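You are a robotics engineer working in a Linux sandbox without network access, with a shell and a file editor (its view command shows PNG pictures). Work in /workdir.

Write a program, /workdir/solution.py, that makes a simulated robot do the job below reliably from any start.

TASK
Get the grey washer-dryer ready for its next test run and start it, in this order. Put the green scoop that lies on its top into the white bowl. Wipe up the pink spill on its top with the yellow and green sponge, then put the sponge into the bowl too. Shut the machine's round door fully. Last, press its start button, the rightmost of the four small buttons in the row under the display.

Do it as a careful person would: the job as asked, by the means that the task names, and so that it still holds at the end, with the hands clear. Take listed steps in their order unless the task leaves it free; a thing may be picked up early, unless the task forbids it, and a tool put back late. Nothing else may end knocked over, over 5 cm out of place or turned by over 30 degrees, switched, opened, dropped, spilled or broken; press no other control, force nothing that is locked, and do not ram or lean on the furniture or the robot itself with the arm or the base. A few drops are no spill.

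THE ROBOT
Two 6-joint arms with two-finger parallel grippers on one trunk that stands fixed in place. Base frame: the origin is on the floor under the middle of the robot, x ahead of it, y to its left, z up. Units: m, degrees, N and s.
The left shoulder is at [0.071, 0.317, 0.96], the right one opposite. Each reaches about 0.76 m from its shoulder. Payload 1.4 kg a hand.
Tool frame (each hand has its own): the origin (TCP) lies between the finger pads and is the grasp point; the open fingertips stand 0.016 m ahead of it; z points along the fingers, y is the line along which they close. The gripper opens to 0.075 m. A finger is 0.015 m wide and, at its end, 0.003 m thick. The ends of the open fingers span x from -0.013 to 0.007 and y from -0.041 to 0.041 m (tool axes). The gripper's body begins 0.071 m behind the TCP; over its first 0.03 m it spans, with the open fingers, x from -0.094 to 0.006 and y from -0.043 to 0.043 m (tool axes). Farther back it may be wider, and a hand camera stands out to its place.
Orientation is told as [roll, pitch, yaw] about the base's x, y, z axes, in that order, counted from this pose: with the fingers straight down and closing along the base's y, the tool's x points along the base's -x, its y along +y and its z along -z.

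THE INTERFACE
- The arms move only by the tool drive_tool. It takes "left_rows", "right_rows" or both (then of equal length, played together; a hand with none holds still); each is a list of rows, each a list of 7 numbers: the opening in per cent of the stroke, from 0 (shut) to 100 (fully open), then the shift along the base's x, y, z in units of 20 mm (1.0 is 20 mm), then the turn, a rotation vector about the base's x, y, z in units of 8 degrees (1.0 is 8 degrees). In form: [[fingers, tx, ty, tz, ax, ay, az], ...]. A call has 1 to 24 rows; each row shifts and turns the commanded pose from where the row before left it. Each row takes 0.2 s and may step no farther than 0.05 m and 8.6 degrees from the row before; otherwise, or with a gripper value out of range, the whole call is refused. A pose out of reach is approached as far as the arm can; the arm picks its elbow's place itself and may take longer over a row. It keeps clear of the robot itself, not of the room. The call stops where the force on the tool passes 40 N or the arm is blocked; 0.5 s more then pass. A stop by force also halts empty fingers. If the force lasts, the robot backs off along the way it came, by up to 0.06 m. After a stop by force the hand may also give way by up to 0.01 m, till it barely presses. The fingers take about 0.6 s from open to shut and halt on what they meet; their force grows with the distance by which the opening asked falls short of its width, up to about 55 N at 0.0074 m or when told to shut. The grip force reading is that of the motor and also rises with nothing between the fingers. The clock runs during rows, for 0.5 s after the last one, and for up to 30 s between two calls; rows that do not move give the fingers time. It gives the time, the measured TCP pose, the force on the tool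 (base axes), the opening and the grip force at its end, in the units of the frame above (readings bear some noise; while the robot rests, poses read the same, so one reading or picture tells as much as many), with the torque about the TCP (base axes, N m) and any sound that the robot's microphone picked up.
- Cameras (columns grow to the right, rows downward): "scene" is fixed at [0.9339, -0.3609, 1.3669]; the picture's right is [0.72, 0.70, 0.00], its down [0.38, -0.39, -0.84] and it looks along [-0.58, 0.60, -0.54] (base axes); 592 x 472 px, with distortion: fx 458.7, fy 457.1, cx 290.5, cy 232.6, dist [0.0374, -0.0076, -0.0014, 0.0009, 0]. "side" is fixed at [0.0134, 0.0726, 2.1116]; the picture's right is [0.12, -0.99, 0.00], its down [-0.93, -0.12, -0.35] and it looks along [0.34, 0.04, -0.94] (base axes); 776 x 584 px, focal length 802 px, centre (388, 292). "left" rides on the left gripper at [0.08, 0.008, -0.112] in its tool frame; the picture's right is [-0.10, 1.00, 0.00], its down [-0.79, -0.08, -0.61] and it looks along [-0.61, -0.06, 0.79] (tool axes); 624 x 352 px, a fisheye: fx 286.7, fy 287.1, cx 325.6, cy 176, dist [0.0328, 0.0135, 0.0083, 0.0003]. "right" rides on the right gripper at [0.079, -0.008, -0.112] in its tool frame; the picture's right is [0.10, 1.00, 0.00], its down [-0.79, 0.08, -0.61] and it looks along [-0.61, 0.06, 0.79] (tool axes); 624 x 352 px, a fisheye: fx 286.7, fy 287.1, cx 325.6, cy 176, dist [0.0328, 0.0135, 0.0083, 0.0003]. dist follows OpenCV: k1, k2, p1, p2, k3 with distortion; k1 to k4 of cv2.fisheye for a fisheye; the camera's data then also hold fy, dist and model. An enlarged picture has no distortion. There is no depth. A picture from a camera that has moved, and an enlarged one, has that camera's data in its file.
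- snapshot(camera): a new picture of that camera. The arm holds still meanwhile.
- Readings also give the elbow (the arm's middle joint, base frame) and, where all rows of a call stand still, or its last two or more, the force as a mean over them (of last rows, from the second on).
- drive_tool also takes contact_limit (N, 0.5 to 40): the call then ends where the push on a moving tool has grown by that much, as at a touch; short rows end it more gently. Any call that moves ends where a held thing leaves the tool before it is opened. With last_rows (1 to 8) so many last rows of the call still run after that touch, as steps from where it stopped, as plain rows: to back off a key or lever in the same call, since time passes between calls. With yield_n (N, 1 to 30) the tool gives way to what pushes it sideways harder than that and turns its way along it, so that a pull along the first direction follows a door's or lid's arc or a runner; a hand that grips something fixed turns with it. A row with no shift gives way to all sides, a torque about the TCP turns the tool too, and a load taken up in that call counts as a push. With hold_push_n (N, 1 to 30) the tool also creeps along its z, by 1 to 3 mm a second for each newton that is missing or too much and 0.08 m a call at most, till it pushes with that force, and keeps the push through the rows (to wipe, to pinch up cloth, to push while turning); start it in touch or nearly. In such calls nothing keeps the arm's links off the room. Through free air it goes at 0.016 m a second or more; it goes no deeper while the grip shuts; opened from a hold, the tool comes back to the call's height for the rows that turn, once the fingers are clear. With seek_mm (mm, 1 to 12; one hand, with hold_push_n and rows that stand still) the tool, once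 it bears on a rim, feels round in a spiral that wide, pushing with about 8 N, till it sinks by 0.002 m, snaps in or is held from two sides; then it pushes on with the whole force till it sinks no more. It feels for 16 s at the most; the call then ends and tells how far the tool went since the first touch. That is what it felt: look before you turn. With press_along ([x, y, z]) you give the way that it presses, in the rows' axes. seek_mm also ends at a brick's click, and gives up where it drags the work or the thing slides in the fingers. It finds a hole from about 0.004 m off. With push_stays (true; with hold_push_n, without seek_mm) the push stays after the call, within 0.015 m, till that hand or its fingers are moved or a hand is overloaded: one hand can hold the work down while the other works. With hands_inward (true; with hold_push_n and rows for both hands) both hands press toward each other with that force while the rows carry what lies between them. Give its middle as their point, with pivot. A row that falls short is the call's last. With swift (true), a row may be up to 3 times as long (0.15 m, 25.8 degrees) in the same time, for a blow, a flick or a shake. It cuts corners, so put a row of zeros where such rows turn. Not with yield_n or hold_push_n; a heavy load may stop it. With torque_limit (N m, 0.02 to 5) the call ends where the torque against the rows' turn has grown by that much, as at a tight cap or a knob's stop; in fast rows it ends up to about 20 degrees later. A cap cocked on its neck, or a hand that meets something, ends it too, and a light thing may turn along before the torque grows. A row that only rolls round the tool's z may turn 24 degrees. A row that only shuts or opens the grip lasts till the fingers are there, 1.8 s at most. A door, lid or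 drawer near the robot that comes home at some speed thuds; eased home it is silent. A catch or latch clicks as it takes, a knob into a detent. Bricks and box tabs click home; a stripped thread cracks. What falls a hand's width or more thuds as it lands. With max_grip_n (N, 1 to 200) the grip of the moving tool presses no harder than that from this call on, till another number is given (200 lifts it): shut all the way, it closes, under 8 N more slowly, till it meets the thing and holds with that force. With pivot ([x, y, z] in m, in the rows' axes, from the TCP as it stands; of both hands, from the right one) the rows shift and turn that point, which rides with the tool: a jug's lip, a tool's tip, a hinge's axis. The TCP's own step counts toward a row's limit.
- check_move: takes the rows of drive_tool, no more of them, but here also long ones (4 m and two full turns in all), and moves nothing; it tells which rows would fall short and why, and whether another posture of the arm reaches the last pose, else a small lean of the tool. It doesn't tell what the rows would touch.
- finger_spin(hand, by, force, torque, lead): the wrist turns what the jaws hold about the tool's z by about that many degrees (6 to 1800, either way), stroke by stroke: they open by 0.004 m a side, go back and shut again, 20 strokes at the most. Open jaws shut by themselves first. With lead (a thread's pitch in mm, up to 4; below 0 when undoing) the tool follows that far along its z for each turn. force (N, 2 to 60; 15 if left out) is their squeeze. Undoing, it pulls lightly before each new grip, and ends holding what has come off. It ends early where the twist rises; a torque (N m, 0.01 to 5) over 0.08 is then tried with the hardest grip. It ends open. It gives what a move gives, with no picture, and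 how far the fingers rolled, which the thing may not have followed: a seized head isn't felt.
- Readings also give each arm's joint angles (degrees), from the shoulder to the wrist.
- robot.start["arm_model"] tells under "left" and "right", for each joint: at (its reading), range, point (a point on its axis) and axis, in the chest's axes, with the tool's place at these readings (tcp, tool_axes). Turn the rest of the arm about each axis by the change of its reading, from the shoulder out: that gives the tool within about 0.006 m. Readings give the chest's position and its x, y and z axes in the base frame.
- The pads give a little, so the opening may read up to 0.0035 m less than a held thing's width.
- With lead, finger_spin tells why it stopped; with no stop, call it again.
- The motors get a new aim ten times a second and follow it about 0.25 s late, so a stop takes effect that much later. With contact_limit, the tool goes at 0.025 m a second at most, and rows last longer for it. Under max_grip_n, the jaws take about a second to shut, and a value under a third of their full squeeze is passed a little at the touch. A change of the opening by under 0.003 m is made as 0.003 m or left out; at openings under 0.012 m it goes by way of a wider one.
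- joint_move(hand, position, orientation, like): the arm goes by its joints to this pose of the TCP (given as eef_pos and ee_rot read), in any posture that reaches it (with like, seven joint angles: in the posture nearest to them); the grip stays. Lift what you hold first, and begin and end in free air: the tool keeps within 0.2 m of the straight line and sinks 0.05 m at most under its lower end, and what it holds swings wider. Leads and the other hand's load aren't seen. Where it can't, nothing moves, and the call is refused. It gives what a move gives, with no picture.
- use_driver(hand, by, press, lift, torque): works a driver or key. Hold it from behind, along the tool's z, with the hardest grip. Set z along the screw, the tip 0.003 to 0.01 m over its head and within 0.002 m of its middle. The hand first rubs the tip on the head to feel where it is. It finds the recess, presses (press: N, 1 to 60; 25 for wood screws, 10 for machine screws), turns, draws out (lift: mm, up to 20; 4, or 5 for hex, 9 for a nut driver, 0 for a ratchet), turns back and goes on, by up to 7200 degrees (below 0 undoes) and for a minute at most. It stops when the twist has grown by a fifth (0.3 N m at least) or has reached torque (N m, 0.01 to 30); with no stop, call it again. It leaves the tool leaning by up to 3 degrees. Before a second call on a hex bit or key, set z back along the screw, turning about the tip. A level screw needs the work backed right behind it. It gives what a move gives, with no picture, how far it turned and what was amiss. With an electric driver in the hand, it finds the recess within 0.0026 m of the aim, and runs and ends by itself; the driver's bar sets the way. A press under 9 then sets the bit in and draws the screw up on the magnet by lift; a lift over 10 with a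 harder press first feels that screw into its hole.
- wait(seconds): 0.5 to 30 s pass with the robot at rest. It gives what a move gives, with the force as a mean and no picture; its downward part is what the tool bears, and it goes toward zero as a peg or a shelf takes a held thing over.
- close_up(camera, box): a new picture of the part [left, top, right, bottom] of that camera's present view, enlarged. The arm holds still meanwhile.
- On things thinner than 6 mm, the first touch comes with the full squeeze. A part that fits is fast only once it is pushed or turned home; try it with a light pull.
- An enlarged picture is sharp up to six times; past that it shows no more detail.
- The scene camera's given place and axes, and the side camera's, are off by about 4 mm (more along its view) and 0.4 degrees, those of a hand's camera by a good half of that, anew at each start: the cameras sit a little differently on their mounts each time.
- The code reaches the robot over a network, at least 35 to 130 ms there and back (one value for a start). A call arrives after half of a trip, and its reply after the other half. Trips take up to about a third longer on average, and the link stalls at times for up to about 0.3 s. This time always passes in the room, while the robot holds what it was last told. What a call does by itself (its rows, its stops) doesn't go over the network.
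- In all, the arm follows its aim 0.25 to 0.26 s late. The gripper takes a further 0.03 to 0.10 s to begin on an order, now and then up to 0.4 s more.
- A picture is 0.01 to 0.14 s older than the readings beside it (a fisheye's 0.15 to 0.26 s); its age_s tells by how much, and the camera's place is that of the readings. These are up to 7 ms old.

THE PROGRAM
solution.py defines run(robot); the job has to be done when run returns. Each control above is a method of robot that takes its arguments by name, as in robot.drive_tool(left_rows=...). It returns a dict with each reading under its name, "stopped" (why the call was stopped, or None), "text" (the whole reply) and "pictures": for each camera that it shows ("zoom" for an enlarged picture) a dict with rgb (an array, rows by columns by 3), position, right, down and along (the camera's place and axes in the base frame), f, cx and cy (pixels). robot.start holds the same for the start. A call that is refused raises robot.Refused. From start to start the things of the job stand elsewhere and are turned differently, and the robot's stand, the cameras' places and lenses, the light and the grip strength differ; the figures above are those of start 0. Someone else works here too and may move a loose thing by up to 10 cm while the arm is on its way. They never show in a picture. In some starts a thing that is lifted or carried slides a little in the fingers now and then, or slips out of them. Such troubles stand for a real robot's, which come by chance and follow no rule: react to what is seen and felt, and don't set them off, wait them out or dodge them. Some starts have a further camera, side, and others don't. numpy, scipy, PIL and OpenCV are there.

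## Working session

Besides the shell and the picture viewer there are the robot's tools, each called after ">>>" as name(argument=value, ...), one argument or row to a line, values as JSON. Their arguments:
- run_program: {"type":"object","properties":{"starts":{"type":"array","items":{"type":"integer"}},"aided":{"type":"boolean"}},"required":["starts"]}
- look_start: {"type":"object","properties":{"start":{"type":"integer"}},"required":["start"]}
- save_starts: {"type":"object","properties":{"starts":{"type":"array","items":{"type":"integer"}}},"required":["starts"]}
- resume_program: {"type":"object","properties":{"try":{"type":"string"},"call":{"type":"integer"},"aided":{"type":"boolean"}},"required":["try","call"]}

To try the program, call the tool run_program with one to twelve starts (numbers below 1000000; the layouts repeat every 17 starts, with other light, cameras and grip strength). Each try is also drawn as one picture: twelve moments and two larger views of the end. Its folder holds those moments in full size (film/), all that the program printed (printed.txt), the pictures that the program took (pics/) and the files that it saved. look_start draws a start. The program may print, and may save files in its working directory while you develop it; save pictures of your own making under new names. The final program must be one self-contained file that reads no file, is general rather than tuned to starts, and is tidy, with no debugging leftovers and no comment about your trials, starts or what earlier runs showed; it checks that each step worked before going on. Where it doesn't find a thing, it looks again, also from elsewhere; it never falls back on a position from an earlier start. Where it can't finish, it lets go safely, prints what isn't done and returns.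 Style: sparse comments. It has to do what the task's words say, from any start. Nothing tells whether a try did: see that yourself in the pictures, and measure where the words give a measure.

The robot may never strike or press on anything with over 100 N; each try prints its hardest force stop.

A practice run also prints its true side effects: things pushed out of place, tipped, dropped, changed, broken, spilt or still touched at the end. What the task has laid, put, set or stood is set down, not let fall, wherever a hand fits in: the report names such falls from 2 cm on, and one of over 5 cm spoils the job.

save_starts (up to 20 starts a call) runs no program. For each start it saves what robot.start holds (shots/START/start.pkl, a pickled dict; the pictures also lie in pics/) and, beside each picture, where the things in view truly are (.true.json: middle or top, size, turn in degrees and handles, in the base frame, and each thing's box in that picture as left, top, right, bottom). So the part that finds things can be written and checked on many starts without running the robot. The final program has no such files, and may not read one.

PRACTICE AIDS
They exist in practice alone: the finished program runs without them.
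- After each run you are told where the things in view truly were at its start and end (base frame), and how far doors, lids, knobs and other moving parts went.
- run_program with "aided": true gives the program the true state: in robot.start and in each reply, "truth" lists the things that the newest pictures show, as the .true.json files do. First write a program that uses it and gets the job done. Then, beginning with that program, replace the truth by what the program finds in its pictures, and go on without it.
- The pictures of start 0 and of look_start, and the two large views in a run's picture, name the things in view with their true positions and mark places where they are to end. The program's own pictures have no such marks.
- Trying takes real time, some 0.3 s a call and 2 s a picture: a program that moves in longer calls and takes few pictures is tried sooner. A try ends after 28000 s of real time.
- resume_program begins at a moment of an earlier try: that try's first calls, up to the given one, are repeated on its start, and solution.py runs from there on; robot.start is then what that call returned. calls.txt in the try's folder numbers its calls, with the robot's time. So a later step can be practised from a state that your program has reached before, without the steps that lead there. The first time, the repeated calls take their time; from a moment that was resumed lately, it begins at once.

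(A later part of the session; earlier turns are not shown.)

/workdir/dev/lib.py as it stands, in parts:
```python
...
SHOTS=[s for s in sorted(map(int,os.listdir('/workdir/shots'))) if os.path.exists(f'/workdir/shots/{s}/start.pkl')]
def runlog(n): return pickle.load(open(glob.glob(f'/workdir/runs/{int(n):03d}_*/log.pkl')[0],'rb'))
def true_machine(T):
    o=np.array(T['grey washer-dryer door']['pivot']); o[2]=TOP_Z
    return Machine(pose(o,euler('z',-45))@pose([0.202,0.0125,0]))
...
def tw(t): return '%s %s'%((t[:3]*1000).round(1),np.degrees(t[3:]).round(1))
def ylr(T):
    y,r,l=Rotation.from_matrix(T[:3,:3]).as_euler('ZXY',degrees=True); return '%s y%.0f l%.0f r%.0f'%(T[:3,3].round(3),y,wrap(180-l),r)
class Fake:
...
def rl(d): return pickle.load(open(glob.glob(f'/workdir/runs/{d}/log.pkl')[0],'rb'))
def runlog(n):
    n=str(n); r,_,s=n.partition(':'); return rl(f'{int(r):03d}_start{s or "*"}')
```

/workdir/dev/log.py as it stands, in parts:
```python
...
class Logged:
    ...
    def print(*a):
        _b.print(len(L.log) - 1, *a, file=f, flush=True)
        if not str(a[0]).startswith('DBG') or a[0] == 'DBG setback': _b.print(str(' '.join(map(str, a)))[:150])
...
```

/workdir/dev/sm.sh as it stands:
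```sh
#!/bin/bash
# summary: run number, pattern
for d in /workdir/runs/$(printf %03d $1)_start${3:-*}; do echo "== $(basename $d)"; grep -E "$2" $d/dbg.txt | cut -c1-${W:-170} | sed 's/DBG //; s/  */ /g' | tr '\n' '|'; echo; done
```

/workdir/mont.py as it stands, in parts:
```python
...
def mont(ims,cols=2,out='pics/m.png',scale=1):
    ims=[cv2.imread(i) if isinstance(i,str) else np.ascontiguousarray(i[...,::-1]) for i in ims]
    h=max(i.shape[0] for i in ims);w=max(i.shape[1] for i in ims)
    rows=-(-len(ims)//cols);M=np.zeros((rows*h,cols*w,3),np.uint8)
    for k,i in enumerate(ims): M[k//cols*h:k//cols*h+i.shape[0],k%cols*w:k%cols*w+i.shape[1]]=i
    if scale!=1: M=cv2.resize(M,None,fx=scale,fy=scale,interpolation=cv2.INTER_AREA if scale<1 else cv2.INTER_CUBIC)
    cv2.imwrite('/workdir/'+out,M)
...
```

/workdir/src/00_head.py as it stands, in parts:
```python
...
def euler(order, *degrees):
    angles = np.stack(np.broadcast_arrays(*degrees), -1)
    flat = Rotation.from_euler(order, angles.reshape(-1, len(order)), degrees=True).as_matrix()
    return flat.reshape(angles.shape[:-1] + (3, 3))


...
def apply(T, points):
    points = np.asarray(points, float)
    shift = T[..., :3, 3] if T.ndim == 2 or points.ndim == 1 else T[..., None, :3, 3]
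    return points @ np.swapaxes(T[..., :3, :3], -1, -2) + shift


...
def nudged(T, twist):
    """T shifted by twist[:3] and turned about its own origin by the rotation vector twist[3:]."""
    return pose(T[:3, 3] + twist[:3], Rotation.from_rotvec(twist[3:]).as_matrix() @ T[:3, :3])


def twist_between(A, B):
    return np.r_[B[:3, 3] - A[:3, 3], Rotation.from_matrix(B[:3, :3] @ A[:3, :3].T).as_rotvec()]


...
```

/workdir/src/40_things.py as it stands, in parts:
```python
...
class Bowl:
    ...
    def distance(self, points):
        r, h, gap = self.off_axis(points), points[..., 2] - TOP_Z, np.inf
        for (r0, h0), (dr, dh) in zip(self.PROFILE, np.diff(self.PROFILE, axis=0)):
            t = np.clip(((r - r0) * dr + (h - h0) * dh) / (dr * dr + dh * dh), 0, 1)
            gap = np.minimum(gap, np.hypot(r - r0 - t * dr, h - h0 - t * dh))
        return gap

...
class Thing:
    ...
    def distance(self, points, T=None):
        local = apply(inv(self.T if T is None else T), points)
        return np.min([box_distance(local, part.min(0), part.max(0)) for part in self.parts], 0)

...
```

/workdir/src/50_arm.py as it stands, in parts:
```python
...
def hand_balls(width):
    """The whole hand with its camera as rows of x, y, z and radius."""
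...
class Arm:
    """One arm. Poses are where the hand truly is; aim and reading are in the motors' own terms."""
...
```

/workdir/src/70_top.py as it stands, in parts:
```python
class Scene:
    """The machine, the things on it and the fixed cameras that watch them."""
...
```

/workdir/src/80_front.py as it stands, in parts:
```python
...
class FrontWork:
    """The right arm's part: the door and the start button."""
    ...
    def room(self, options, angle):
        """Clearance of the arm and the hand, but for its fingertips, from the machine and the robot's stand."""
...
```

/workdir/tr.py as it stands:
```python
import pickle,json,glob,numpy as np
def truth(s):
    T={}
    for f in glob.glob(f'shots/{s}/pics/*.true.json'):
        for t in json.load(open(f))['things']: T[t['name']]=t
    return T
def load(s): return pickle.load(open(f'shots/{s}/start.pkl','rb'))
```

>>> run_program(
  starts=[8,9,10,11,12,13,14,16],
)

```text
start 8: the program ran to its end; ended at 244 s after 134 calls; force stops 0; side effects: none; picture: runs/009_start8/film.png
truly, at the start (base frame, m): powder scoop middle [0.581, 0.51, 0.866], turned -45.0 degrees; weighing bowl middle [0.556, 0.337, 0.902], turned -45.0 degrees; sponge middle [0.322, 0.528, 0.868]; grey washer-dryer door middle [0.267, 0.228, 0.552], turned to 25.0 degrees (shut 0.0, open 135.0); grey washer-dryer start button middle [0.369, 0.249, 0.784], slid to -0.0 (shut 0.0, open 0.002); grey washer-dryer program dial middle [0.241, 0.363, 0.797], turned to 45.0 degrees (shut 0.0, open 315.0); grey washer-dryer delay button middle [0.297, 0.321, 0.784], slid to -0.0 (shut 0.0, open 0.002); masking tape strip middle [0.33, 0.289, 0.831], turned -45.0 degrees
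truly, at the end (base frame, m): powder scoop middle [0.551, 0.338, 0.864], turned -10.0 degrees; weighing bowl middle [0.556, 0.337, 0.902], turned -45.0 degrees; sponge middle [0.567, 0.337, 0.89]; grey washer-dryer door middle [0.339, 0.281, 0.552], turned to -0.0 degrees (shut 0.0, open 135.0); grey washer-dryer start button middle [0.369, 0.249, 0.784], slid to -0.0 (shut 0.0, open 0.002); grey washer-dryer power button middle [0.209, 0.408, 0.817], slid to -0.0 (shut 0.0, open 0.002); grey washer-dryer program dial middle [0.241, 0.363, 0.797], turned to 45.0 degrees (shut 0.0, open 315.0); grey washer-dryer delay button middle [0.297, 0.321, 0.784], slid to -0.0 (shut 0.0, open 0.002); masking tape strip middle [0.33, 0.289, 0.831], turned -45.0 degrees; grey washer-dryer rinse plus button middle [0.321, 0.297, 0.784], slid to -0.0 (shut 0.0, open 0.002); grey washer-dryer prewash button middle [0.345, 0.273, 0.784], slid to -0.0 (shut 0.0, open 0.002)
truly, parts that move: grey washer-dryer door turns from 0 (shut) to 135 (open) degrees: 25 at the start, -0 to 25 on the way, -0 at the end; grey washer-dryer start button slides from 0 (shut) to 2 (open) mm: -0 at the start, -0 to 2 on the way, -0 at the end; grey washer-dryer program dial turns from 0 (shut) to 315 (open) degrees: 45 at the start, 45 to 45 on the way, 45 at the end; grey washer-dryer delay button slides from 0 (shut) to 2 (open) mm: -0 at the start, -0 to -0 on the way, -0 at the end; grey washer-dryer power button slides from 0 (shut) to 2 (open) mm: -0 at the start, -0 to -0 on the way, -0 at the end; grey washer-dryer rinse plus button slides from 0 (shut) to 2 (open) mm: -0 at the start, -0 to -0 on the way, -0 at the end; grey washer-dryer prewash button slides from 0 (shut) to 2 (open) mm: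 -0 at the start, -0 to -0 on the way, -0 at the end; grey washer-dryer spin dial turns from -90 (shut) to 90 (open) degrees: 30 at the start, 30 to 30 on the way, 30 at the end

start 9: the program ran to its end; ended at 264 s after 140 calls; force stops 0; side effects: none; picture: runs/009_start9/film.png
truly, at the start (base frame, m): powder scoop middle [0.651, 0.51, 0.866], turned -45.0 degrees; weighing bowl middle [0.626, 0.337, 0.902], turned -45.0 degrees; sponge middle [0.393, 0.528, 0.868]; grey washer-dryer door middle [0.338, 0.228, 0.552], turned to 25.0 degrees (shut 0.0, open 135.0); grey washer-dryer start button middle [0.44, 0.249, 0.784], slid to -0.0 (shut 0.0, open 0.002); grey washer-dryer program dial middle [0.312, 0.363, 0.797], turned to 45.0 degrees (shut 0.0, open 315.0); grey washer-dryer delay button middle [0.367, 0.321, 0.784], slid to -0.0 (shut 0.0, open 0.002); grey washer-dryer rinse plus button middle [0.392, 0.297, 0.784], slid to -0.0 (shut 0.0, open 0.002); masking tape strip middle [0.401, 0.289, 0.831], turned -45.0 degrees; slim washer temperature dial middle [-0.149, 0.881, 0.762], turned to 30.0 degrees (shut -90.0, open 90.0); grey washer-dryer prewash button middle [0.416, 0.273, 0.784], slid to -0.0 (shut 0.0, open 0.002)
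truly, at the end (base frame, m): powder scoop middle [0.617, 0.341, 0.864], turned 15.0 degrees; weighing bowl middle [0.626, 0.337, 0.902], turned -45.0 degrees; sponge middle [0.64, 0.338, 0.888]; grey washer-dryer door middle [0.41, 0.281, 0.552], turned to -0.0 degrees (shut 0.0, open 135.0); grey washer-dryer start button middle [0.44, 0.249, 0.784], slid to -0.0 (shut 0.0, open 0.002); grey washer-dryer program dial middle [0.312, 0.363, 0.797], turned to 45.0 degrees (shut 0.0, open 315.0); grey washer-dryer delay button middle [0.367, 0.321, 0.784], slid to -0.0 (shut 0.0, open 0.002); masking tape strip middle [0.401, 0.289, 0.831], turned -45.0 degrees; grey washer-dryer rinse plus button middle [0.392, 0.297, 0.784], slid to -0.0 (shut 0.0, open 0.002)
truly, parts that move: grey washer-dryer door turns from 0 (shut) to 135 (open) degrees: 25 at the start, -0 to 25 on the way, -0 at the end; grey washer-dryer start button slides from 0 (shut) to 2 (open) mm: -0 at the start, -0 to 2 on the way, -0 at the end; grey washer-dryer program dial turns from 0 (shut) to 315 (open) degrees: 45 at the start, 45 to 45 on the way, 45 at the end; grey washer-dryer delay button slides from 0 (shut) to 2 (open) mm: -0 at the start, -0 to -0 on the way, -0 at the end; grey washer-dryer rinse plus button slides from 0 (shut) to 2 (open) mm: -0 at the start, -0 to -0 on the way, -0 at the end; slim washer temperature dial turns from -90 (shut) to 90 (open) degrees: 30 at the start, 30 to 30 on the way, 30 at the end; grey washer-dryer prewash button slides from 0 (shut) to 2 (open) mm: -0 at the start, -0 to -0 on the way, -0 at the end; grey washer-dryer power button slides from 0 (shut) to 2 (open) mm: -0 at the start, -0 to -0 on the way, -0 at the end

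start 10: the program ran to its end; ended at 253 s after 140 calls; force stops 0; side effects: none; picture: runs/009_start10/film.png
truly, at the start (base frame, m): powder scoop middle [0.687, 0.474, 0.866], turned -45.0 degrees; weighing bowl middle [0.662, 0.301, 0.902], turned -45.0 degrees; sponge middle [0.429, 0.492, 0.868]; grey washer-dryer door middle [0.373, 0.192, 0.552], turned to 25.0 degrees (shut 0.0, open 135.0); grey washer-dryer start button middle [0.475, 0.213, 0.784], slid to -0.0 (shut 0.0, open 0.002); grey washer-dryer power button middle [0.315, 0.373, 0.817], slid to -0.0 (shut 0.0, open 0.002); grey washer-dryer program dial middle [0.347, 0.327, 0.797], turned to 45.0 degrees (shut 0.0, open 315.0); grey washer-dryer delay button middle [0.403, 0.285, 0.784], slid to -0.0 (shut 0.0, open 0.002); grey washer-dryer rinse plus button middle [0.427, 0.261, 0.784], slid to -0.0 (shut 0.0, open 0.002); masking tape strip middle [0.436, 0.254, 0.831], turned -45.0 degrees; slim washer temperature dial middle [-0.113, 0.846, 0.762], turned to 30.0 degrees (shut -90.0, open 90.0); grey washer-dryer prewash button middle [0.451, 0.237, 0.784], slid to -0.0 (shut 0.0, open 0.002)
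truly, at the end (base frame, m): powder scoop middle [0.66, 0.322, 0.866], turned -5.0 degrees; weighing bowl middle [0.662, 0.301, 0.902], turned -45.0 degrees; sponge middle [0.675, 0.3, 0.888]; grey washer-dryer door middle [0.445, 0.246, 0.552], turned to -0.0 degrees (shut 0.0, open 135.0); grey washer-dryer start button middle [0.475, 0.213, 0.784], slid to -0.0 (shut 0.0, open 0.002); grey washer-dryer power button middle [0.315, 0.373, 0.817], slid to -0.0 (shut 0.0, open 0.002); grey washer-dryer program dial middle [0.347, 0.327, 0.797], turned to 45.0 degrees (shut 0.0, open 315.0); grey washer-dryer delay button middle [0.403, 0.285, 0.784], slid to -0.0 (shut 0.0, open 0.002); masking tape strip middle [0.436, 0.254, 0.831], turned -45.0 degrees
truly, parts that move: grey washer-dryer door turns from 0 (shut) to 135 (open) degrees: 25 at the start, -0 to 25 on the way, -0 at the end; grey washer-dryer start button slides from 0 (shut) to 2 (open) mm: -0 at the start, -0 to 2 on the way, -0 at the end; grey washer-dryer power button slides from 0 (shut) to 2 (open) mm: -0 at the start, -0 to -0 on the way, -0 at the end; grey washer-dryer program dial turns from 0 (shut) to 315 (open) degrees: 45 at the start, 45 to 45 on the way, 45 at the end; grey washer-dryer delay button slides from 0 (shut) to 2 (open) mm: -0 at the start, -0 to -0 on the way, -0 at the end; grey washer-dryer rinse plus button slides from 0 (shut) to 2 (open) mm: -0 at the start, -0 to -0 on the way, -0 at the end; slim washer temperature dial turns from -90 (shut) to 90 (open) degrees: 30 at the start, 30 to 30 on the way, 30 at the end; grey washer-dryer prewash button slides from 0 (shut) to 2 (open) mm: -0 at the start, -0 to -0 on the way, -0 at the end
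DBG setback the machine did not start

start 11: the program ran to its end; ended at 258 s after 139 calls; force stops 0; side effects: none; picture: runs/009_start11/film.png
truly, at the start (base frame, m): powder scoop middle [0.651, 0.51, 0.866], turned -45.0 degrees; weighing bowl middle [0.626, 0.337, 0.902], turned -45.0 degrees; sponge middle [0.393, 0.528, 0.868]; grey washer-dryer door middle [0.338, 0.228, 0.552], turned to 25.0 degrees (shut 0.0, open 135.0); grey washer-dryer start button middle [0.44, 0.249, 0.784], slid to -0.0 (shut 0.0, open 0.002); grey washer-dryer power button middle [0.28, 0.408, 0.817], slid to -0.0 (shut 0.0, open 0.002); grey washer-dryer program dial middle [0.312, 0.363, 0.797], turned to 45.0 degrees (shut 0.0, open 315.0); grey washer-dryer delay button middle [0.367, 0.321, 0.784], slid to -0.0 (shut 0.0, open 0.002); grey washer-dryer rinse plus button middle [0.392, 0.297, 0.784], slid to -0.0 (shut 0.0, open 0.002); masking tape strip middle [0.401, 0.289, 0.831], turned -45.0 degrees; grey washer-dryer prewash button middle [0.416, 0.273, 0.784], slid to -0.0 (shut 0.0, open 0.002)
truly, at the end (base frame, m): powder scoop middle [0.623, 0.338, 0.864], turned 30.0 degrees; weighing bowl middle [0.627, 0.337, 0.902], turned -45.0 degrees; sponge middle [0.64, 0.34, 0.89]; grey washer-dryer door middle [0.41, 0.281, 0.552], turned to -0.0 degrees (shut 0.0, open 135.0); grey washer-dryer start button middle [0.44, 0.249, 0.784], slid to -0.0 (shut 0.0, open 0.002); grey washer-dryer power button middle [0.28, 0.408, 0.817], slid to -0.0 (shut 0.0, open 0.002); grey washer-dryer program dial middle [0.312, 0.363, 0.797], turned to 45.0 degrees (shut 0.0, open 315.0); grey washer-dryer delay button middle [0.367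, 0.321, 0.784], slid to -0.0 (shut 0.0, open 0.002); masking tape strip middle [0.401, 0.289, 0.831], turned -45.0 degrees; grey washer-dryer rinse plus button middle [0.392, 0.297, 0.784], slid to -0.0 (shut 0.0, open 0.002)
truly, parts that move: grey washer-dryer door turns from 0 (shut) to 135 (open) degrees: 25 at the start, -0 to 25 on the way, -0 at the end; grey washer-dryer start button slides from 0 (shut) to 2 (open) mm: -0 at the start, -0 to 2 on the way, -0 at the end; grey washer-dryer power button slides from 0 (shut) to 2 (open) mm: -0 at the start, -0 to -0 on the way, -0 at the end; grey washer-dryer program dial turns from 0 (shut) to 315 (open) degrees: 45 at the start, 45 to 45 on the way, 45 at the end; grey washer-dryer delay button slides from 0 (shut) to 2 (open) mm: -0 at the start, -0 to -0 on the way, -0 at the end; grey washer-dryer rinse plus button slides from 0 (shut) to 2 (open) mm: -0 at the start, -0 to -0 on the way, -0 at the end; grey washer-dryer prewash button slides from 0 (shut) to 2 (open) mm: -0 at the start, -0 to -0 on the way, -0 at the end; slim washer power button slides from 0 (shut) to 2 (open) mm: -0 at the start, -0 to -0 on the way, -0 at the end

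start 12: the program ran to its end; ended at 262 s after 145 calls; force stops 0; side effects: weighing bowl was pushed out of place; picture: runs/009_start12/film.png
truly, at the start (base frame, m): powder scoop middle [0.581, 0.51, 0.866], turned -45.0 degrees; weighing bowl middle [0.556, 0.337, 0.902], turned -45.0 degrees; sponge middle [0.322, 0.528, 0.868]; grey washer-dryer door middle [0.267, 0.228, 0.552], turned to 25.0 degrees (shut 0.0, open 135.0); grey washer-dryer start button middle [0.369, 0.249, 0.784], slid to -0.0 (shut 0.0, open 0.002); grey washer-dryer program dial middle [0.241, 0.363, 0.797], turned to 45.0 degrees (shut 0.0, open 315.0); slim washer power button middle [-0.108, 0.781, 0.801], slid to -0.0 (shut 0.0, open 0.002); masking tape strip middle [0.33, 0.289, 0.831], turned -45.0 degrees
truly, at the end (base frame, m): powder scoop middle [0.557, 0.25, 0.865], turned -14.0 degrees; weighing bowl middle [0.558, 0.247, 0.902], turned -33.0 degrees; sponge middle [0.564, 0.266, 0.892]; grey washer-dryer door middle [0.339, 0.281, 0.552], turned to -0.0 degrees (shut 0.0, open 135.0); grey washer-dryer start button middle [0.369, 0.249, 0.784], slid to -0.0 (shut 0.0, open 0.002); grey washer-dryer power button middle [0.209, 0.408, 0.817], slid to -0.0 (shut 0.0, open 0.002); grey washer-dryer program dial middle [0.241, 0.363, 0.797], turned to 45.0 degrees (shut 0.0, open 315.0); grey washer-dryer delay button middle [0.297, 0.321, 0.784], slid to -0.0 (shut 0.0, open 0.002); masking tape strip middle [0.33, 0.289, 0.831], turned -45.0 degrees; slim washer power button middle [-0.108, 0.781, 0.801], slid to -0.0 (shut 0.0, open 0.002); grey washer-dryer rinse plus button middle [0.321, 0.297, 0.784], slid to -0.0 (shut 0.0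, open 0.002); grey washer-dryer prewash button middle [0.345, 0.273, 0.784], slid to -0.0 (shut 0.0, open 0.002)
truly, parts that move: grey washer-dryer door turns from 0 (shut) to 135 (open) degrees: 25 at the start, -0 to 25 on the way, -0 at the end; grey washer-dryer start button slides from 0 (shut) to 2 (open) mm: -0 at the start, -0 to 2 on the way, -0 at the end; grey washer-dryer program dial turns from 0 (shut) to 315 (open) degrees: 45 at the start, 45 to 45 on the way, 45 at the end; slim washer power button slides from 0 (shut) to 2 (open) mm: -0 at the start, -0 to -0 on the way, -0 at the end; grey washer-dryer power button slides from 0 (shut) to 2 (open) mm: -0 at the start, -0 to -0 on the way, -0 at the end; grey washer-dryer delay button slides from 0 (shut) to 2 (open) mm: -0 at the start, -0 to -0 on the way, -0 at the end; slim washer no spin button slides from 0 (shut) to 2 (open) mm: -0 at the start, -0 to -0 on the way, -0 at the end; grey washer-dryer rinse plus button slides from 0 (shut) to 2 (open) mm: -0 at the start, -0 to -0 on the way, -0 at the end

start 13: the program ran to its end; ended at 251 s after 137 calls; force stops 0; side effects: none; picture: runs/009_start13/film.png
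truly, at the start (base frame, m): powder scoop middle [0.581, 0.51, 0.866], turned -45.0 degrees; weighing bowl middle [0.556, 0.337, 0.902], turned -45.0 degrees; sponge middle [0.321, 0.529, 0.868]; grey washer-dryer door middle [0.267, 0.228, 0.552], turned to 25.0 degrees (shut 0.0, open 135.0); grey washer-dryer start button middle [0.369, 0.249, 0.784], slid to -0.0 (shut 0.0, open 0.002); grey washer-dryer power button middle [0.209, 0.408, 0.817], slid to -0.0 (shut 0.0, open 0.002); grey washer-dryer program dial middle [0.241, 0.363, 0.797], turned to 45.0 degrees (shut 0.0, open 315.0); grey washer-dryer delay button middle [0.297, 0.321, 0.784], slid to -0.0 (shut 0.0, open 0.002); grey washer-dryer rinse plus button middle [0.321, 0.297, 0.784], slid to -0.0 (shut 0.0, open 0.002); masking tape strip middle [0.33, 0.289, 0.831], turned -45.0 degrees; grey washer-dryer prewash button middle [0.345, 0.273, 0.784], slid to -0.0 (shut 0.0, open 0.002)
truly, at the end (base frame, m): powder scoop middle [0.55, 0.347, 0.864], turned 4.0 degrees; weighing bowl middle [0.556, 0.337, 0.902], turned -45.0 degrees; sponge middle [0.564, 0.347, 0.891]; grey washer-dryer door middle [0.339, 0.281, 0.552], turned to -0.0 degrees (shut 0.0, open 135.0); grey washer-dryer start button middle [0.369, 0.249, 0.784], slid to -0.0 (shut 0.0, open 0.002); grey washer-dryer power button middle [0.209, 0.408, 0.817], slid to -0.0 (shut 0.0, open 0.002); grey washer-dryer program dial middle [0.241, 0.363, 0.797], turned to 45.0 degrees (shut 0.0, open 315.0); grey washer-dryer delay button middle [0.297, 0.321, 0.784], slid to -0.0 (shut 0.0, open 0.002); masking tape strip middle [0.33, 0.289, 0.831], turned -45.0 degrees; grey washer-dryer rinse plus button middle [0.321,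 0.297, 0.784], slid to -0.0 (shut 0.0, open 0.002); grey washer-dryer prewash button middle [0.345, 0.273, 0.784], slid to -0.0 (shut 0.0, open 0.002)
truly, parts that move: grey washer-dryer door turns from 0 (shut) to 135 (open) degrees: 25 at the start, -0 to 25 on the way, -0 at the end; grey washer-dryer start button slides from 0 (shut) to 2 (open) mm: -0 at the start, -0 to 2 on the way, -0 at the end; grey washer-dryer power button slides from 0 (shut) to 2 (open) mm: -0 at the start, -0 to -0 on the way, -0 at the end; grey washer-dryer program dial turns from 0 (shut) to 315 (open) degrees: 45 at the start, 45 to 45 on the way, 45 at the end; grey washer-dryer delay button slides from 0 (shut) to 2 (open) mm: -0 at the start, -0 to -0 on the way, -0 at the end; grey washer-dryer rinse plus button slides from 0 (shut) to 2 (open) mm: -0 at the start, -0 to -0 on the way, -0 at the end; grey washer-dryer prewash button slides from 0 (shut) to 2 (open) mm: -0 at the start, -0 to -0 on the way, -0 at the end; slim washer power button slides from 0 (shut) to 2 (open) mm: -0 at the start, -0 to -0 on the way, -0 at the end

start 14: the program ran to its end; ended at 252 s after 135 calls; force stops 0; side effects: none; picture: runs/009_start14/film.png
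truly, at the start (base frame, m): powder scoop middle [0.581, 0.51, 0.866], turned -45.0 degrees; weighing bowl middle [0.556, 0.337, 0.902], turned -45.0 degrees; sponge middle [0.322, 0.528, 0.868]; grey washer-dryer door middle [0.267, 0.228, 0.552], turned to 25.0 degrees (shut 0.0, open 135.0); grey washer-dryer program dial middle [0.241, 0.363, 0.797], turned to 45.0 degrees (shut 0.0, open 315.0); masking tape strip middle [0.33, 0.289, 0.831], turned -45.0 degrees
truly, at the end (base frame, m): powder scoop middle [0.55, 0.337, 0.864], turned 17.0 degrees; weighing bowl middle [0.556, 0.337, 0.902], turned -45.0 degrees; sponge middle [0.568, 0.341, 0.889]; grey washer-dryer door middle [0.339, 0.281, 0.552], turned to -0.0 degrees (shut 0.0, open 135.0); grey washer-dryer start button middle [0.369, 0.249, 0.784], slid to -0.0 (shut 0.0, open 0.002); grey washer-dryer power button middle [0.209, 0.408, 0.817], slid to -0.0 (shut 0.0, open 0.002); grey washer-dryer program dial middle [0.241, 0.363, 0.797], turned to 45.0 degrees (shut 0.0, open 315.0); grey washer-dryer delay button middle [0.297, 0.321, 0.784], slid to -0.0 (shut 0.0, open 0.002); masking tape strip middle [0.33, 0.289, 0.831], turned -45.0 degrees; grey washer-dryer rinse plus button middle [0.321, 0.297, 0.784], slid to -0.0 (shut 0.0, open 0.002); grey washer-dryer prewash button middle [0.345, 0.273, 0.784], slid to -0.0 (shut 0.0, open 0.002)
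truly, parts that move: grey washer-dryer door turns from 0 (shut) to 135 (open) degrees: 25 at the start, -0 to 26.2 on the way, -0 at the end; grey washer-dryer program dial turns from 0 (shut) to 315 (open) degrees: 45 at the start, 45 to 45 on the way, 45 at the end; grey washer-dryer start button slides from 0 (shut) to 2 (open) mm: -0 at the start, -0 to 2 on the way, -0 at the end; grey washer-dryer power button slides from 0 (shut) to 2 (open) mm: -0 at the start, -0 to -0 on the way, -0 at the end; grey washer-dryer delay button slides from 0 (shut) to 2 (open) mm: -0 at the start, -0 to -0 on the way, -0 at the end; grey washer-dryer rinse plus button slides from 0 (shut) to 2 (open) mm: -0 at the start, -0 to -0 on the way, -0 at the end; grey washer-dryer prewash button slides from 0 (shut) to 2 (open) mm: -0 at the start, -0 to -0 on the way, -0 at the end; grey washer-dryer spin dial turns from -90 (shut) to 90 (open) degrees: 30 at the start, 30 to 30 on the way, 30 at the end

start 16: the program ran to its end; ended at 242 s after 128 calls; force stops 0; side effects: none; picture: runs/009_start16/film.png
truly, at the start (base frame, m): powder scoop middle [0.581, 0.51, 0.866], turned -45.0 degrees; weighing bowl middle [0.556, 0.337, 0.902], turned -45.0 degrees; sponge middle [0.322, 0.528, 0.868]; grey washer-dryer door middle [0.267, 0.228, 0.552], turned to 25.0 degrees (shut 0.0, open 135.0); grey washer-dryer start button middle [0.369, 0.249, 0.784], slid to -0.0 (shut 0.0, open 0.002); grey washer-dryer program dial middle [0.241, 0.363, 0.797], turned to 45.0 degrees (shut 0.0, open 315.0); grey washer-dryer delay button middle [0.297, 0.321, 0.784], slid to -0.0 (shut 0.0, open 0.002); grey washer-dryer rinse plus button middle [0.321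, 0.297, 0.784], slid to -0.0 (shut 0.0, open 0.002); masking tape strip middle [0.33, 0.289, 0.831], turned -45.0 degrees; grey washer-dryer prewash button middle [0.345, 0.273, 0.784], slid to -0.0 (shut 0.0, open 0.002)
truly, at the end (base frame, m): powder scoop middle [0.553, 0.341, 0.864], turned 5.0 degrees; weighing bowl middle [0.556, 0.337, 0.902], turned -45.0 degrees; sponge middle [0.569, 0.34, 0.89]; grey washer-dryer door middle [0.339, 0.281, 0.552], turned to -0.0 degrees (shut 0.0, open 135.0); grey washer-dryer start button middle [0.369, 0.249, 0.784], slid to -0.0 (shut 0.0, open 0.002); grey washer-dryer power button middle [0.209, 0.408, 0.817], slid to -0.0 (shut 0.0, open 0.002); grey washer-dryer program dial middle [0.241, 0.363, 0.797], turned to 45.0 degrees (shut 0.0, open 315.0); grey washer-dryer delay button middle [0.297, 0.321, 0.784], slid to -0.0 (shut 0.0, open 0.002); masking tape strip middle [0.33, 0.289, 0.831], turned -45.0 degrees; grey washer-dryer rinse plus button middle [0.321, 0.297, 0.784], slid to -0.0 (shut 0.0, open 0.002); grey washer-dryer prewash button middle [0.345, 0.273, 0.784], slid to -0.0 (shut 0.0, open 0.002)
truly, parts that move: grey washer-dryer door turns from 0 (shut) to 135 (open) degrees: 25 at the start, -0 to 25 on the way, -0 at the end; grey washer-dryer start button slides from 0 (shut) to 2 (open) mm: -0 at the start, -0 to 2 on the way, -0 at the end; grey washer-dryer program dial turns from 0 (shut) to 315 (open) degrees: 45 at the start, 45 to 45 on the way, 45 at the end; grey washer-dryer delay button slides from 0 (shut) to 2 (open) mm: -0 at the start, -0 to -0 on the way, -0 at the end; grey washer-dryer rinse plus button slides from 0 (shut) to 2 (open) mm: -0 at the start, -0 to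 -0 on the way, -0 at the end; grey washer-dryer prewash button slides from 0 (shut) to 2 (open) mm: -0 at the start, -0 to -0 on the way, -0 at the end; grey washer-dryer power button slides from 0 (shut) to 2 (open) mm: -0 at the start, -0 to -0 on the way, -0 at the end; slim washer power button slides from 0 (shut) to 2 (open) mm: -0 at the start, -0 to -0 on the way, -0 at the end
```

```bash
cd /workdir; W=110 dev/sm.sh 9 'bowl|placed|hold|refit|heard|down|end|spill' 12; W=110 dev/sm.sh 9 'panel|lamp|heard|push|setb' 10;  dev/sm.sh 9 'door'
```

```text
== 009_start12
2 bowl [0.5457 0.3359 0.852 ] off [-0.0221 0.0126 0.0067 0.0501 -0.0264 -0.0269]|2 in bowl scoop 0.0 0.0|6 bowl [0.5458 0.3355 0.852 ] off [-0.0169 0.0051 0.008 0.0291 -0.0589 -0.0201]|21 hold 0.0154 0.96|23 bowl [0.5457 0.3359 0.852 ] off [-0.0156 0.0051 0.0047 0.0406 -0.0666 -0.0184]|26 hold 0.0153 0.36|26 refit 0.94 [ 0.0049 -0.001 -0.0155 0.0192 -0.1859 -0.0385]|28 bowl [0.5485 0.2454 0.852 ] off [-0.0153 -0.0008 0.0073 0.0228 -0.0742 -0.017 ]|30 hold 0.0153 0.98|32 bowl [0.5505 0.2439 0.852 ] off [-0.0132 -0.0043 0.0079 0.0115 -0.0767 -0.0139]|35 placed [ 0.0011 0.0004 0.0059 0.0008 -0.0039 0.0003] [4.1 0.7 3. ] [0.5432 0.2475 0.8728]|40 bowl [0.5502 0.2432 0.852 ] off [-0.0126 -0.0043 0.007 0.0102 -0.0748 -0.0139]|40 in bowl scoop 25.9 0.0|40 in bowl scoop 25.9 0.0|43 bowl [0.549 0.2459 0.852 ] off [-0.0131 -0.0007 0.0033 0.0217 -0.0699 -0.0237]|43 spill 0 929|43 spill 0 932|47 bowl [0.549 0.2454 0.852 ] off [-0.0161 0.0021 0.0028 0.0357 -0.0573 -0.022 ]|62 hold 0.0404 0.86|65 down [ 0.0025 0.0005 -0.0008 0.0057 -0.0136 0.0003] [0.2 0.5 4. ]|68 end [ 0.0137 0.0039 -0.0019 0.0079 -0.0551 -0.0056] [3.8 3.6 2.2] 0.0405|71 down [ 0.0032 -0.0014 -0.0005 0.0022 -0.012 -0.0007] [0. 0. 4.]|74 end [ 0.0145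 0.0044 -0.0019 0.0192 -0.0512 -0.004 ] [3.7 1.9 2.3] 0.0405|76 hold 0.0404 0.84|80 bowl [0.5485 0.2454 0.852 ] off [-0.0176 -0.0012 0.0127 0.0363 -0.0645 -0.0084]|80 spill 0 0|80 spill 0 0|82 bowl [0.5485 0.2459 0.852 ] off [-0.0179 -0.0008 0.0131 0.0372 -0.0634 -0.0083]|85 hold 0.0404 0.85|87 bowl [0.55 0.2434 0.852 ] off [-0.0118 -0.0037 0.0084 0.0095 -0.0748 -0.012 ]|90 placed [ 0.0083 -0.0005 0.0086 -0.0042 -0.0395 -0.0001] [ 5. -0.3 3.2] [0.5587 0.2428 0.897 ]|95 bowl [0.551 0.2444 0.852 ] off [-0.0123 -0.0043 0.0078 0.0094 -0.0752 -0.0158]|95 in bowl sponge 65.0 0.0|95 in bowl sponge 65.0 0.0|114 !! {'heard': 'click'}|137 !! {'heard': 'click'}|
== 009_start10
94 push [ 0.1485 -0.0482 -0.2228] [-0.2 -1.8 4. ]|95 push [ 0.1488 -0.0457 -0.2227] [-0.4 -4. 3.6]|96 push [ 0.1488 -0.0423 -0.2226] [-0.2 -3.3 4.8]|97 push [ 0.149 -0.039 -0.2224] [-0.8 -3.7 3.9]|98 push [ 0.149 -0.0364 -0.2223] [-0.7 -2.5 4.7]|99 !! {'heard': 'click'}|99 push [ 0.1492 -0.0331 -0.2223] [-0.4 -3.7 4.2]|100 push [ 0.1493 -0.0294 -0.2219] [ 0.4 -4. 4.3]|101 push [ 0.1494 -0.0264 -0.221 ] [-0.8 -3.6 4. ]|102 push [ 0.1489 -0.0241 -0.2215] [-0.4 -3.6 4.3]|103 push [ 0.149 -0.0202 -0.2212] [-0. -4.4 3.8]|104 push [ 0.1494 -0.0177 -0.2222] [ 0.1 -3.3 3.9]|105 push [ 0.1495 -0.0159 -0.222 ] [ 0.6 -3.5 3.5]|109 panel True [ 0.0393 -0.065 -0.0362] [-0.0153 -0.0026 0.007 -0.0289 -0.0349 0.0302]|112 panel True [ 0.0448 -0.0387 -0.0516] [-0.0177 -0.002 0.0067 -0.0279 -0.0371 0.0331]|115 panel True [ 0.0479 -0.02 -0.0546] [-0.0169 -0.0014 0.0057 -0.0266 -0.0425 0.0407]|115 lamp True 73.102905 67.76963|118 push [ 0.0473 -0.0074 -0.0666] [-0.4 -3.5 3. ]|119 push [ 0.0475 -0.0049 -0.0658] [ 0.5 -4.2 3.4]|120 push [ 0.0476 -0.0019 -0.0665] [ 0.7 -5.8 3.3]|121 !! {'heard': 'click'}|121 push [ 0.0477 -0.0003 -0.0668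] [ 0.7 -10. 3.8]|126 panel True [ 0.0513 -0.0275 -0.0546] [-0.0147 -0.0034 0.0054 -0.0267 -0.0416 0.0394]|126 lamp True 81.62175 74.13182|126 setback the machine did not start|131 panel True [ 0.0469 -0.0517 -0.0426] [-0.0151 -0.0034 0.0055 -0.0239 -0.0422 0.037 ]|134 panel True [ 0.0442 -0.0371 -0.0488] [-0.0173 -0.0016 0.0066 -0.0244 -0.0406 0.0379]|137 panel True [ 0.0477 -0.0208 -0.0562] [-0.0167 -0.0016 0.006 -0.0246 -0.043 0.0417]|137 lamp True 244.75232 77.167274|
== 009_start10
89 door 24.0 42.2 [27. 20.7 19.4 18.3 14.4 14.3 12.8 14. ]|
== 009_start11
90 door 23.0 50.2 [16.6 12. 13.4 12.8 12.7 17.7 19.4 26.5]|
== 009_start12
98 door 23.0 53.4 [17.2 8.5 11.5 12. 15.3 18. 24.7 25.6]|
== 009_start13
92 door 23.0 64.4 [27.2 16.7 27.1 28.8 27.1 28.2 27.2 25.3]|
== 009_start14
92 door 23.0 47.0 [28.5 21.8 13.6 14.8 15.3 13.8 16.2 16. ]|
== 009_start16
88 door 24.0 39.6 [27.8 22.4 19.9 16. 15.7 14.1 14.9 14.6]|
== 009_start8
90 door 23.0 40.7 [26.3 26.5 23.8 17. 18.3 15.8 15.1 15.9]|
== 009_start9
100 door 21.0 66.2 [10.5 19.1 23.9 19.7 14.8 14.5 13.8 12.7]|
```

View /workdir/runs/009_start12/film.png

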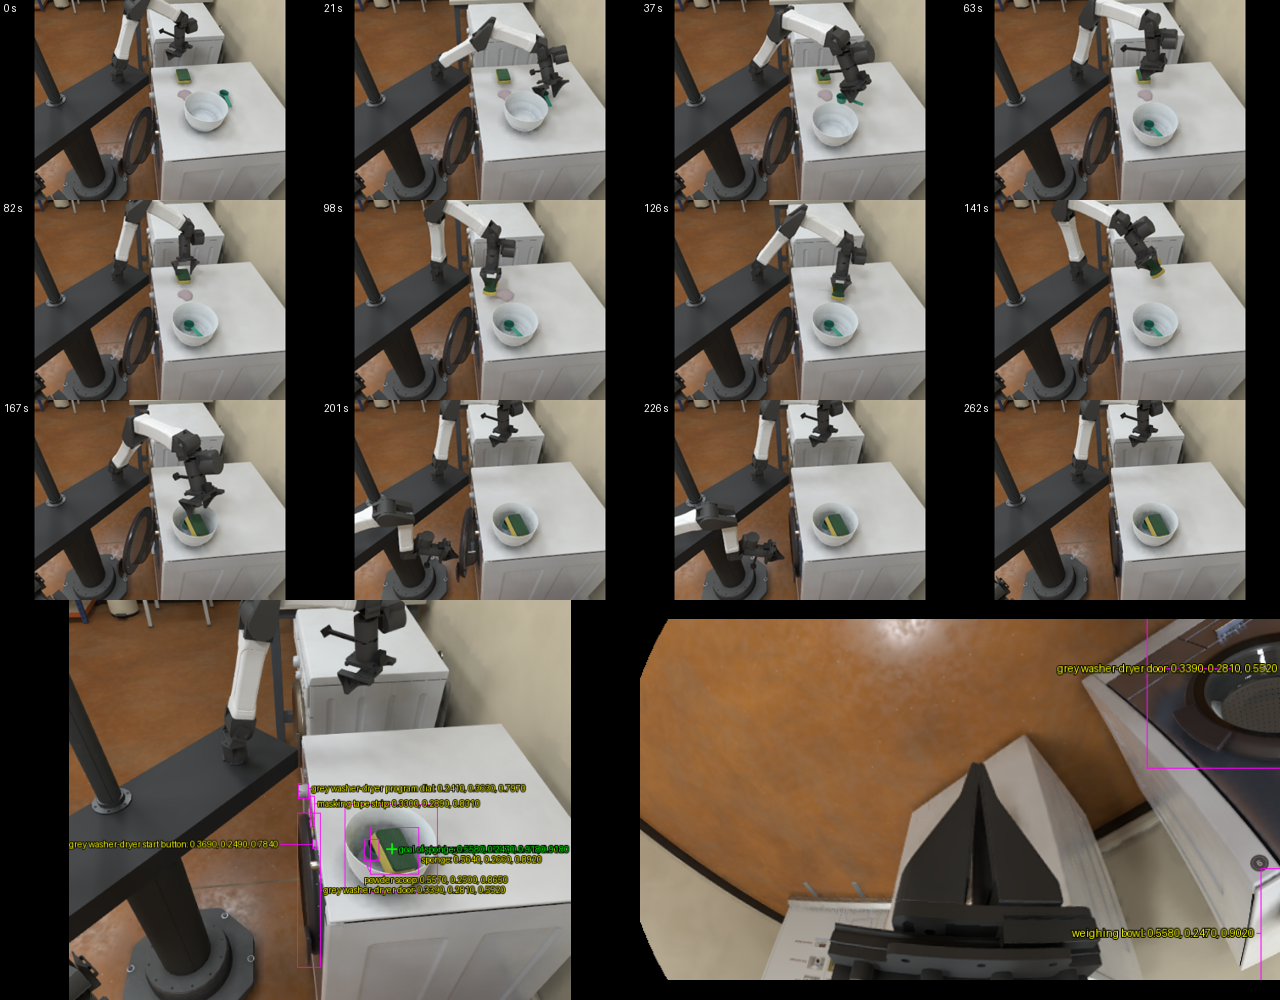

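```bash
cd /workdir && cat > dev/b5.py <<'EOF'
from lib import *
L=runlog('9:12'); ims=[L[i][2]['pictures']['left']['rgb'] for i in (21,22,26)]
for i in range(19,27):
    n,k,r=L[i]; print(i,n,len(k.get('left_rows',[])),r.get('time'),r.get('left_eef_pos'),r.get('left_width'),r.get('heard'))
L=runlog('9:10'); ims+=[L[i][2]['pictures']['right']['rgb'] for i in (122,126,131)]
mont(ims,3,scale=0.85)
L=runlog('9:14'); st=L[0][2]; sc=Scene(Fake(dict(st,pictures={k:v for k,v in st['pictures'].items() if k!='side'}))); print(tw(twist_between(true_machine(truth(14)).T,sc.machine.T)))
sc.machine=true_machine(truth(14)); fw=FrontWork(sc); T=fw.arm.aim
for i,(n,k,r) in enumerate(L[:100]):
    if 'right_rows' in k:
        out=[]
        for row in k['right_rows']:
            T=nudged(T,np.array(row[1:])*Arm.ROW); hb=hand_balls(0); d=fw.door.distance(apply(T,hb[:,:3]),25)-hb[:,3]; out.append('%.0f/%.0f'%(1e3*fw.room(T[None],25)[0],1e3*d.min()))
        print(i,ylr(T),' '.join(out))
EOF
python3 dev/b5.py
```

```text
19 snapshot 0 None None None None
20 drive_tool 6 30.5 [0.5875, 0.4994, 0.8701] 0.0154 None
21 snapshot 0 None None None None
22 snapshot 0 None None None None
23 close_up 0 None None None None
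24 drive_tool 24 37.1 [0.5664, 0.3428, 0.982] 0.0153 None
25 drive_tool 2 38.1 [0.5663, 0.3427, 0.982] 0.0153 None
26 snapshot 0 None None None None
[-5.8  4.9  0. ] [0.  0.  0.3]
91 [ 0.398 -0.298  0.884] y1 l0 r0 186/390 186/390 186/390 186/390 186/390 186/390
93 [ 0.348 -0.006  0.664] y24 l24 r25 180/375 175/360 170/345 165/330 161/314 157/298 154/282 151/267 148/251 146/235 144/219 141/204 137/188 133/173 128/157 123/142 117/126 111/111 105/96 99/81 93/67 84/52 74/38 65/26
94 [0.212 0.056 0.632] y42 l32 r38 55/16 45/11 37/7 31/3 30/1 33/3 31/8 24/16 25/21 22/28 13/32 13/32 13/32
95 [0.287 0.073 0.627] y61 l59 r14 13/32 13/31 14/28 14/24 15/21 15/18 16/15 17/12 17/10 17/8 16/6 16/5 15/3 14/1 14/-1 13/-3 12/-3 11/-5 10/-7 10/-9 9/-11 8/-12 6/-14 4/-18
96 [0.365 0.118 0.623] y46 l70 r0 4/-22 4/-26 4/-30 3/-34 0/-36 -3/-38 -6/-38 -6/-40 -7/-42 -10/-42 -14/-42 -17/-38 -20/-39 -24/-38 -26/-36 -28/-37 -29/-35 -30/-35 -32/-36 -33/-35 -34/-36 -36/-36 -37/-37 -37/-37
97 [0.376 0.126 0.623] y45 l72 r-0 -37/-37 -39/-39 -41/-41 -41/-41 -41/-41
98 [0.378 0.128 0.623] y45 l72 r-0 -44/-44 -44/-44 -44/-44
99 [0.38  0.13  0.623] y45 l72 r-0 -45/-45 -45/-45 -45/-45
```

View /workdir/pics/m.png

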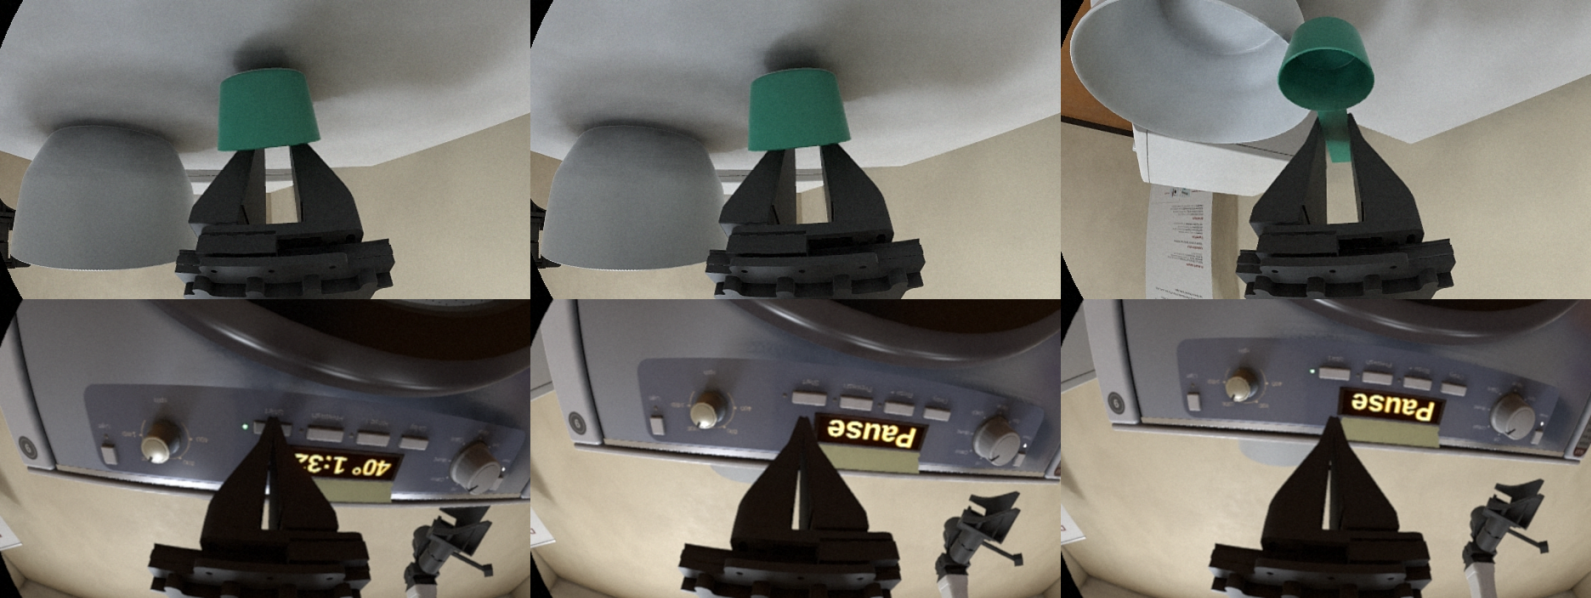

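```bash
cd /workdir && cat > dev/disp.py <<'EOF'
from lib import *
ims=[]
for n in sys.argv[1:]:
  for d in sorted(glob.glob(f'/workdir/runs/{int(n):03d}_*')):
    L=rl(os.path.basename(d)); p=[r for n,k,r in L if k.get('camera')=='right']
    im=p[-1]['pictures']['right']['rgb'][90:200,270:500].copy() if p else np.zeros((110,230,3),np.uint8)
    im=np.ascontiguousarray(im[::-1,::-1]); cv2.putText(im,os.path.basename(d),(3,12),0,.45,(255,0,0),1); ims.append(im)
mont(ims,6)
EOF
python3 dev/disp.py 7 8 9; cat > dev/b6.py <<'EOF'
from lib import *
L=runlog('9:10'); R=euler('z',45)
for i in range(119,127):
    n,k,r=L[i]; print(i,n,[ (R@np.array(x[1:4])*20).round(1).tolist() for x in k.get('right_rows',[])],r.get('time'),'right_eef_pos' in r and ((R@r['right_eef_pos']*1e3).round(1),(R@r['right_contact_force']).round(1)),r.get('heard'), r['text'][:80] if n=='snapshot' else '')
EOF
python3 dev/b6.py
```

```text
119 drive_tool [[-0.0, 3.0, 0.0], [0.0, 0.0, 0.0], [0.0, 0.0, 0.0]] 220.9 (array([187.7, 471.9, 776.8]), array([ 0.6, -4.2,  3.4])) None 
120 drive_tool [[-0.0, 3.0, 0.0], [0.0, 0.0, 0.0], [0.0, 0.0, 0.0]] 222.1 (array([187.8, 474.8, 776.2]), array([ 0.7, -5.8,  3.3])) None 
121 drive_tool [[-0.0, 3.0, 0.0], [0.0, 0.0, 0.0], [0.0, 0.0, 0.0]] 223.3 (array([187.9, 476.4, 775.9]), array([  0.8, -10. ,   3.8])) click 
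122 snapshot [] None False None taken
123 drive_tool [[-0.1, -1.7, 0.4], [-0.1, -1.7, 0.4], [-0.1, -1.7, 0.4], [-0.0, -1.8, 0.4], [-0.0, -1.8, 0.4], [-0.0, -1.8, 0.4], [-0.0, -1.8, 0.4], [-0.0, -1.8, 0.4], [-0.0, -1.8, 0.4], [-0.0, -1.8, 0.5], [-0.0, -1.8, 0.5], [-0.0, -1.8, 0.5], [0.0, 0.0, 0.0], [0.0, 0.0, 0.0]] 226.7 (array([189.1, 454.1, 762.9]), array([-0.8,  3.9, -3.4])) None 
124 drive_tool [[-0.0, -3.4, 8.1], [0.0, -3.6, 7.9], [0.0, 0.0, 0.0], [0.0, 0.0, 0.0]] 228.1 (array([189.6, 447.5, 781.7]), array([-0.1,  5.7, -5.7])) None 
125 drive_tool [[-0.7, 0.7, 3.8], [-0.7, 0.7, 3.8], [0.0, 0.0, 0.0]] 229.3 (array([188.3, 449.1, 788.5]), array([ 0.1,  3.7, -3. ])) None 
126 snapshot [] None False None taken
```

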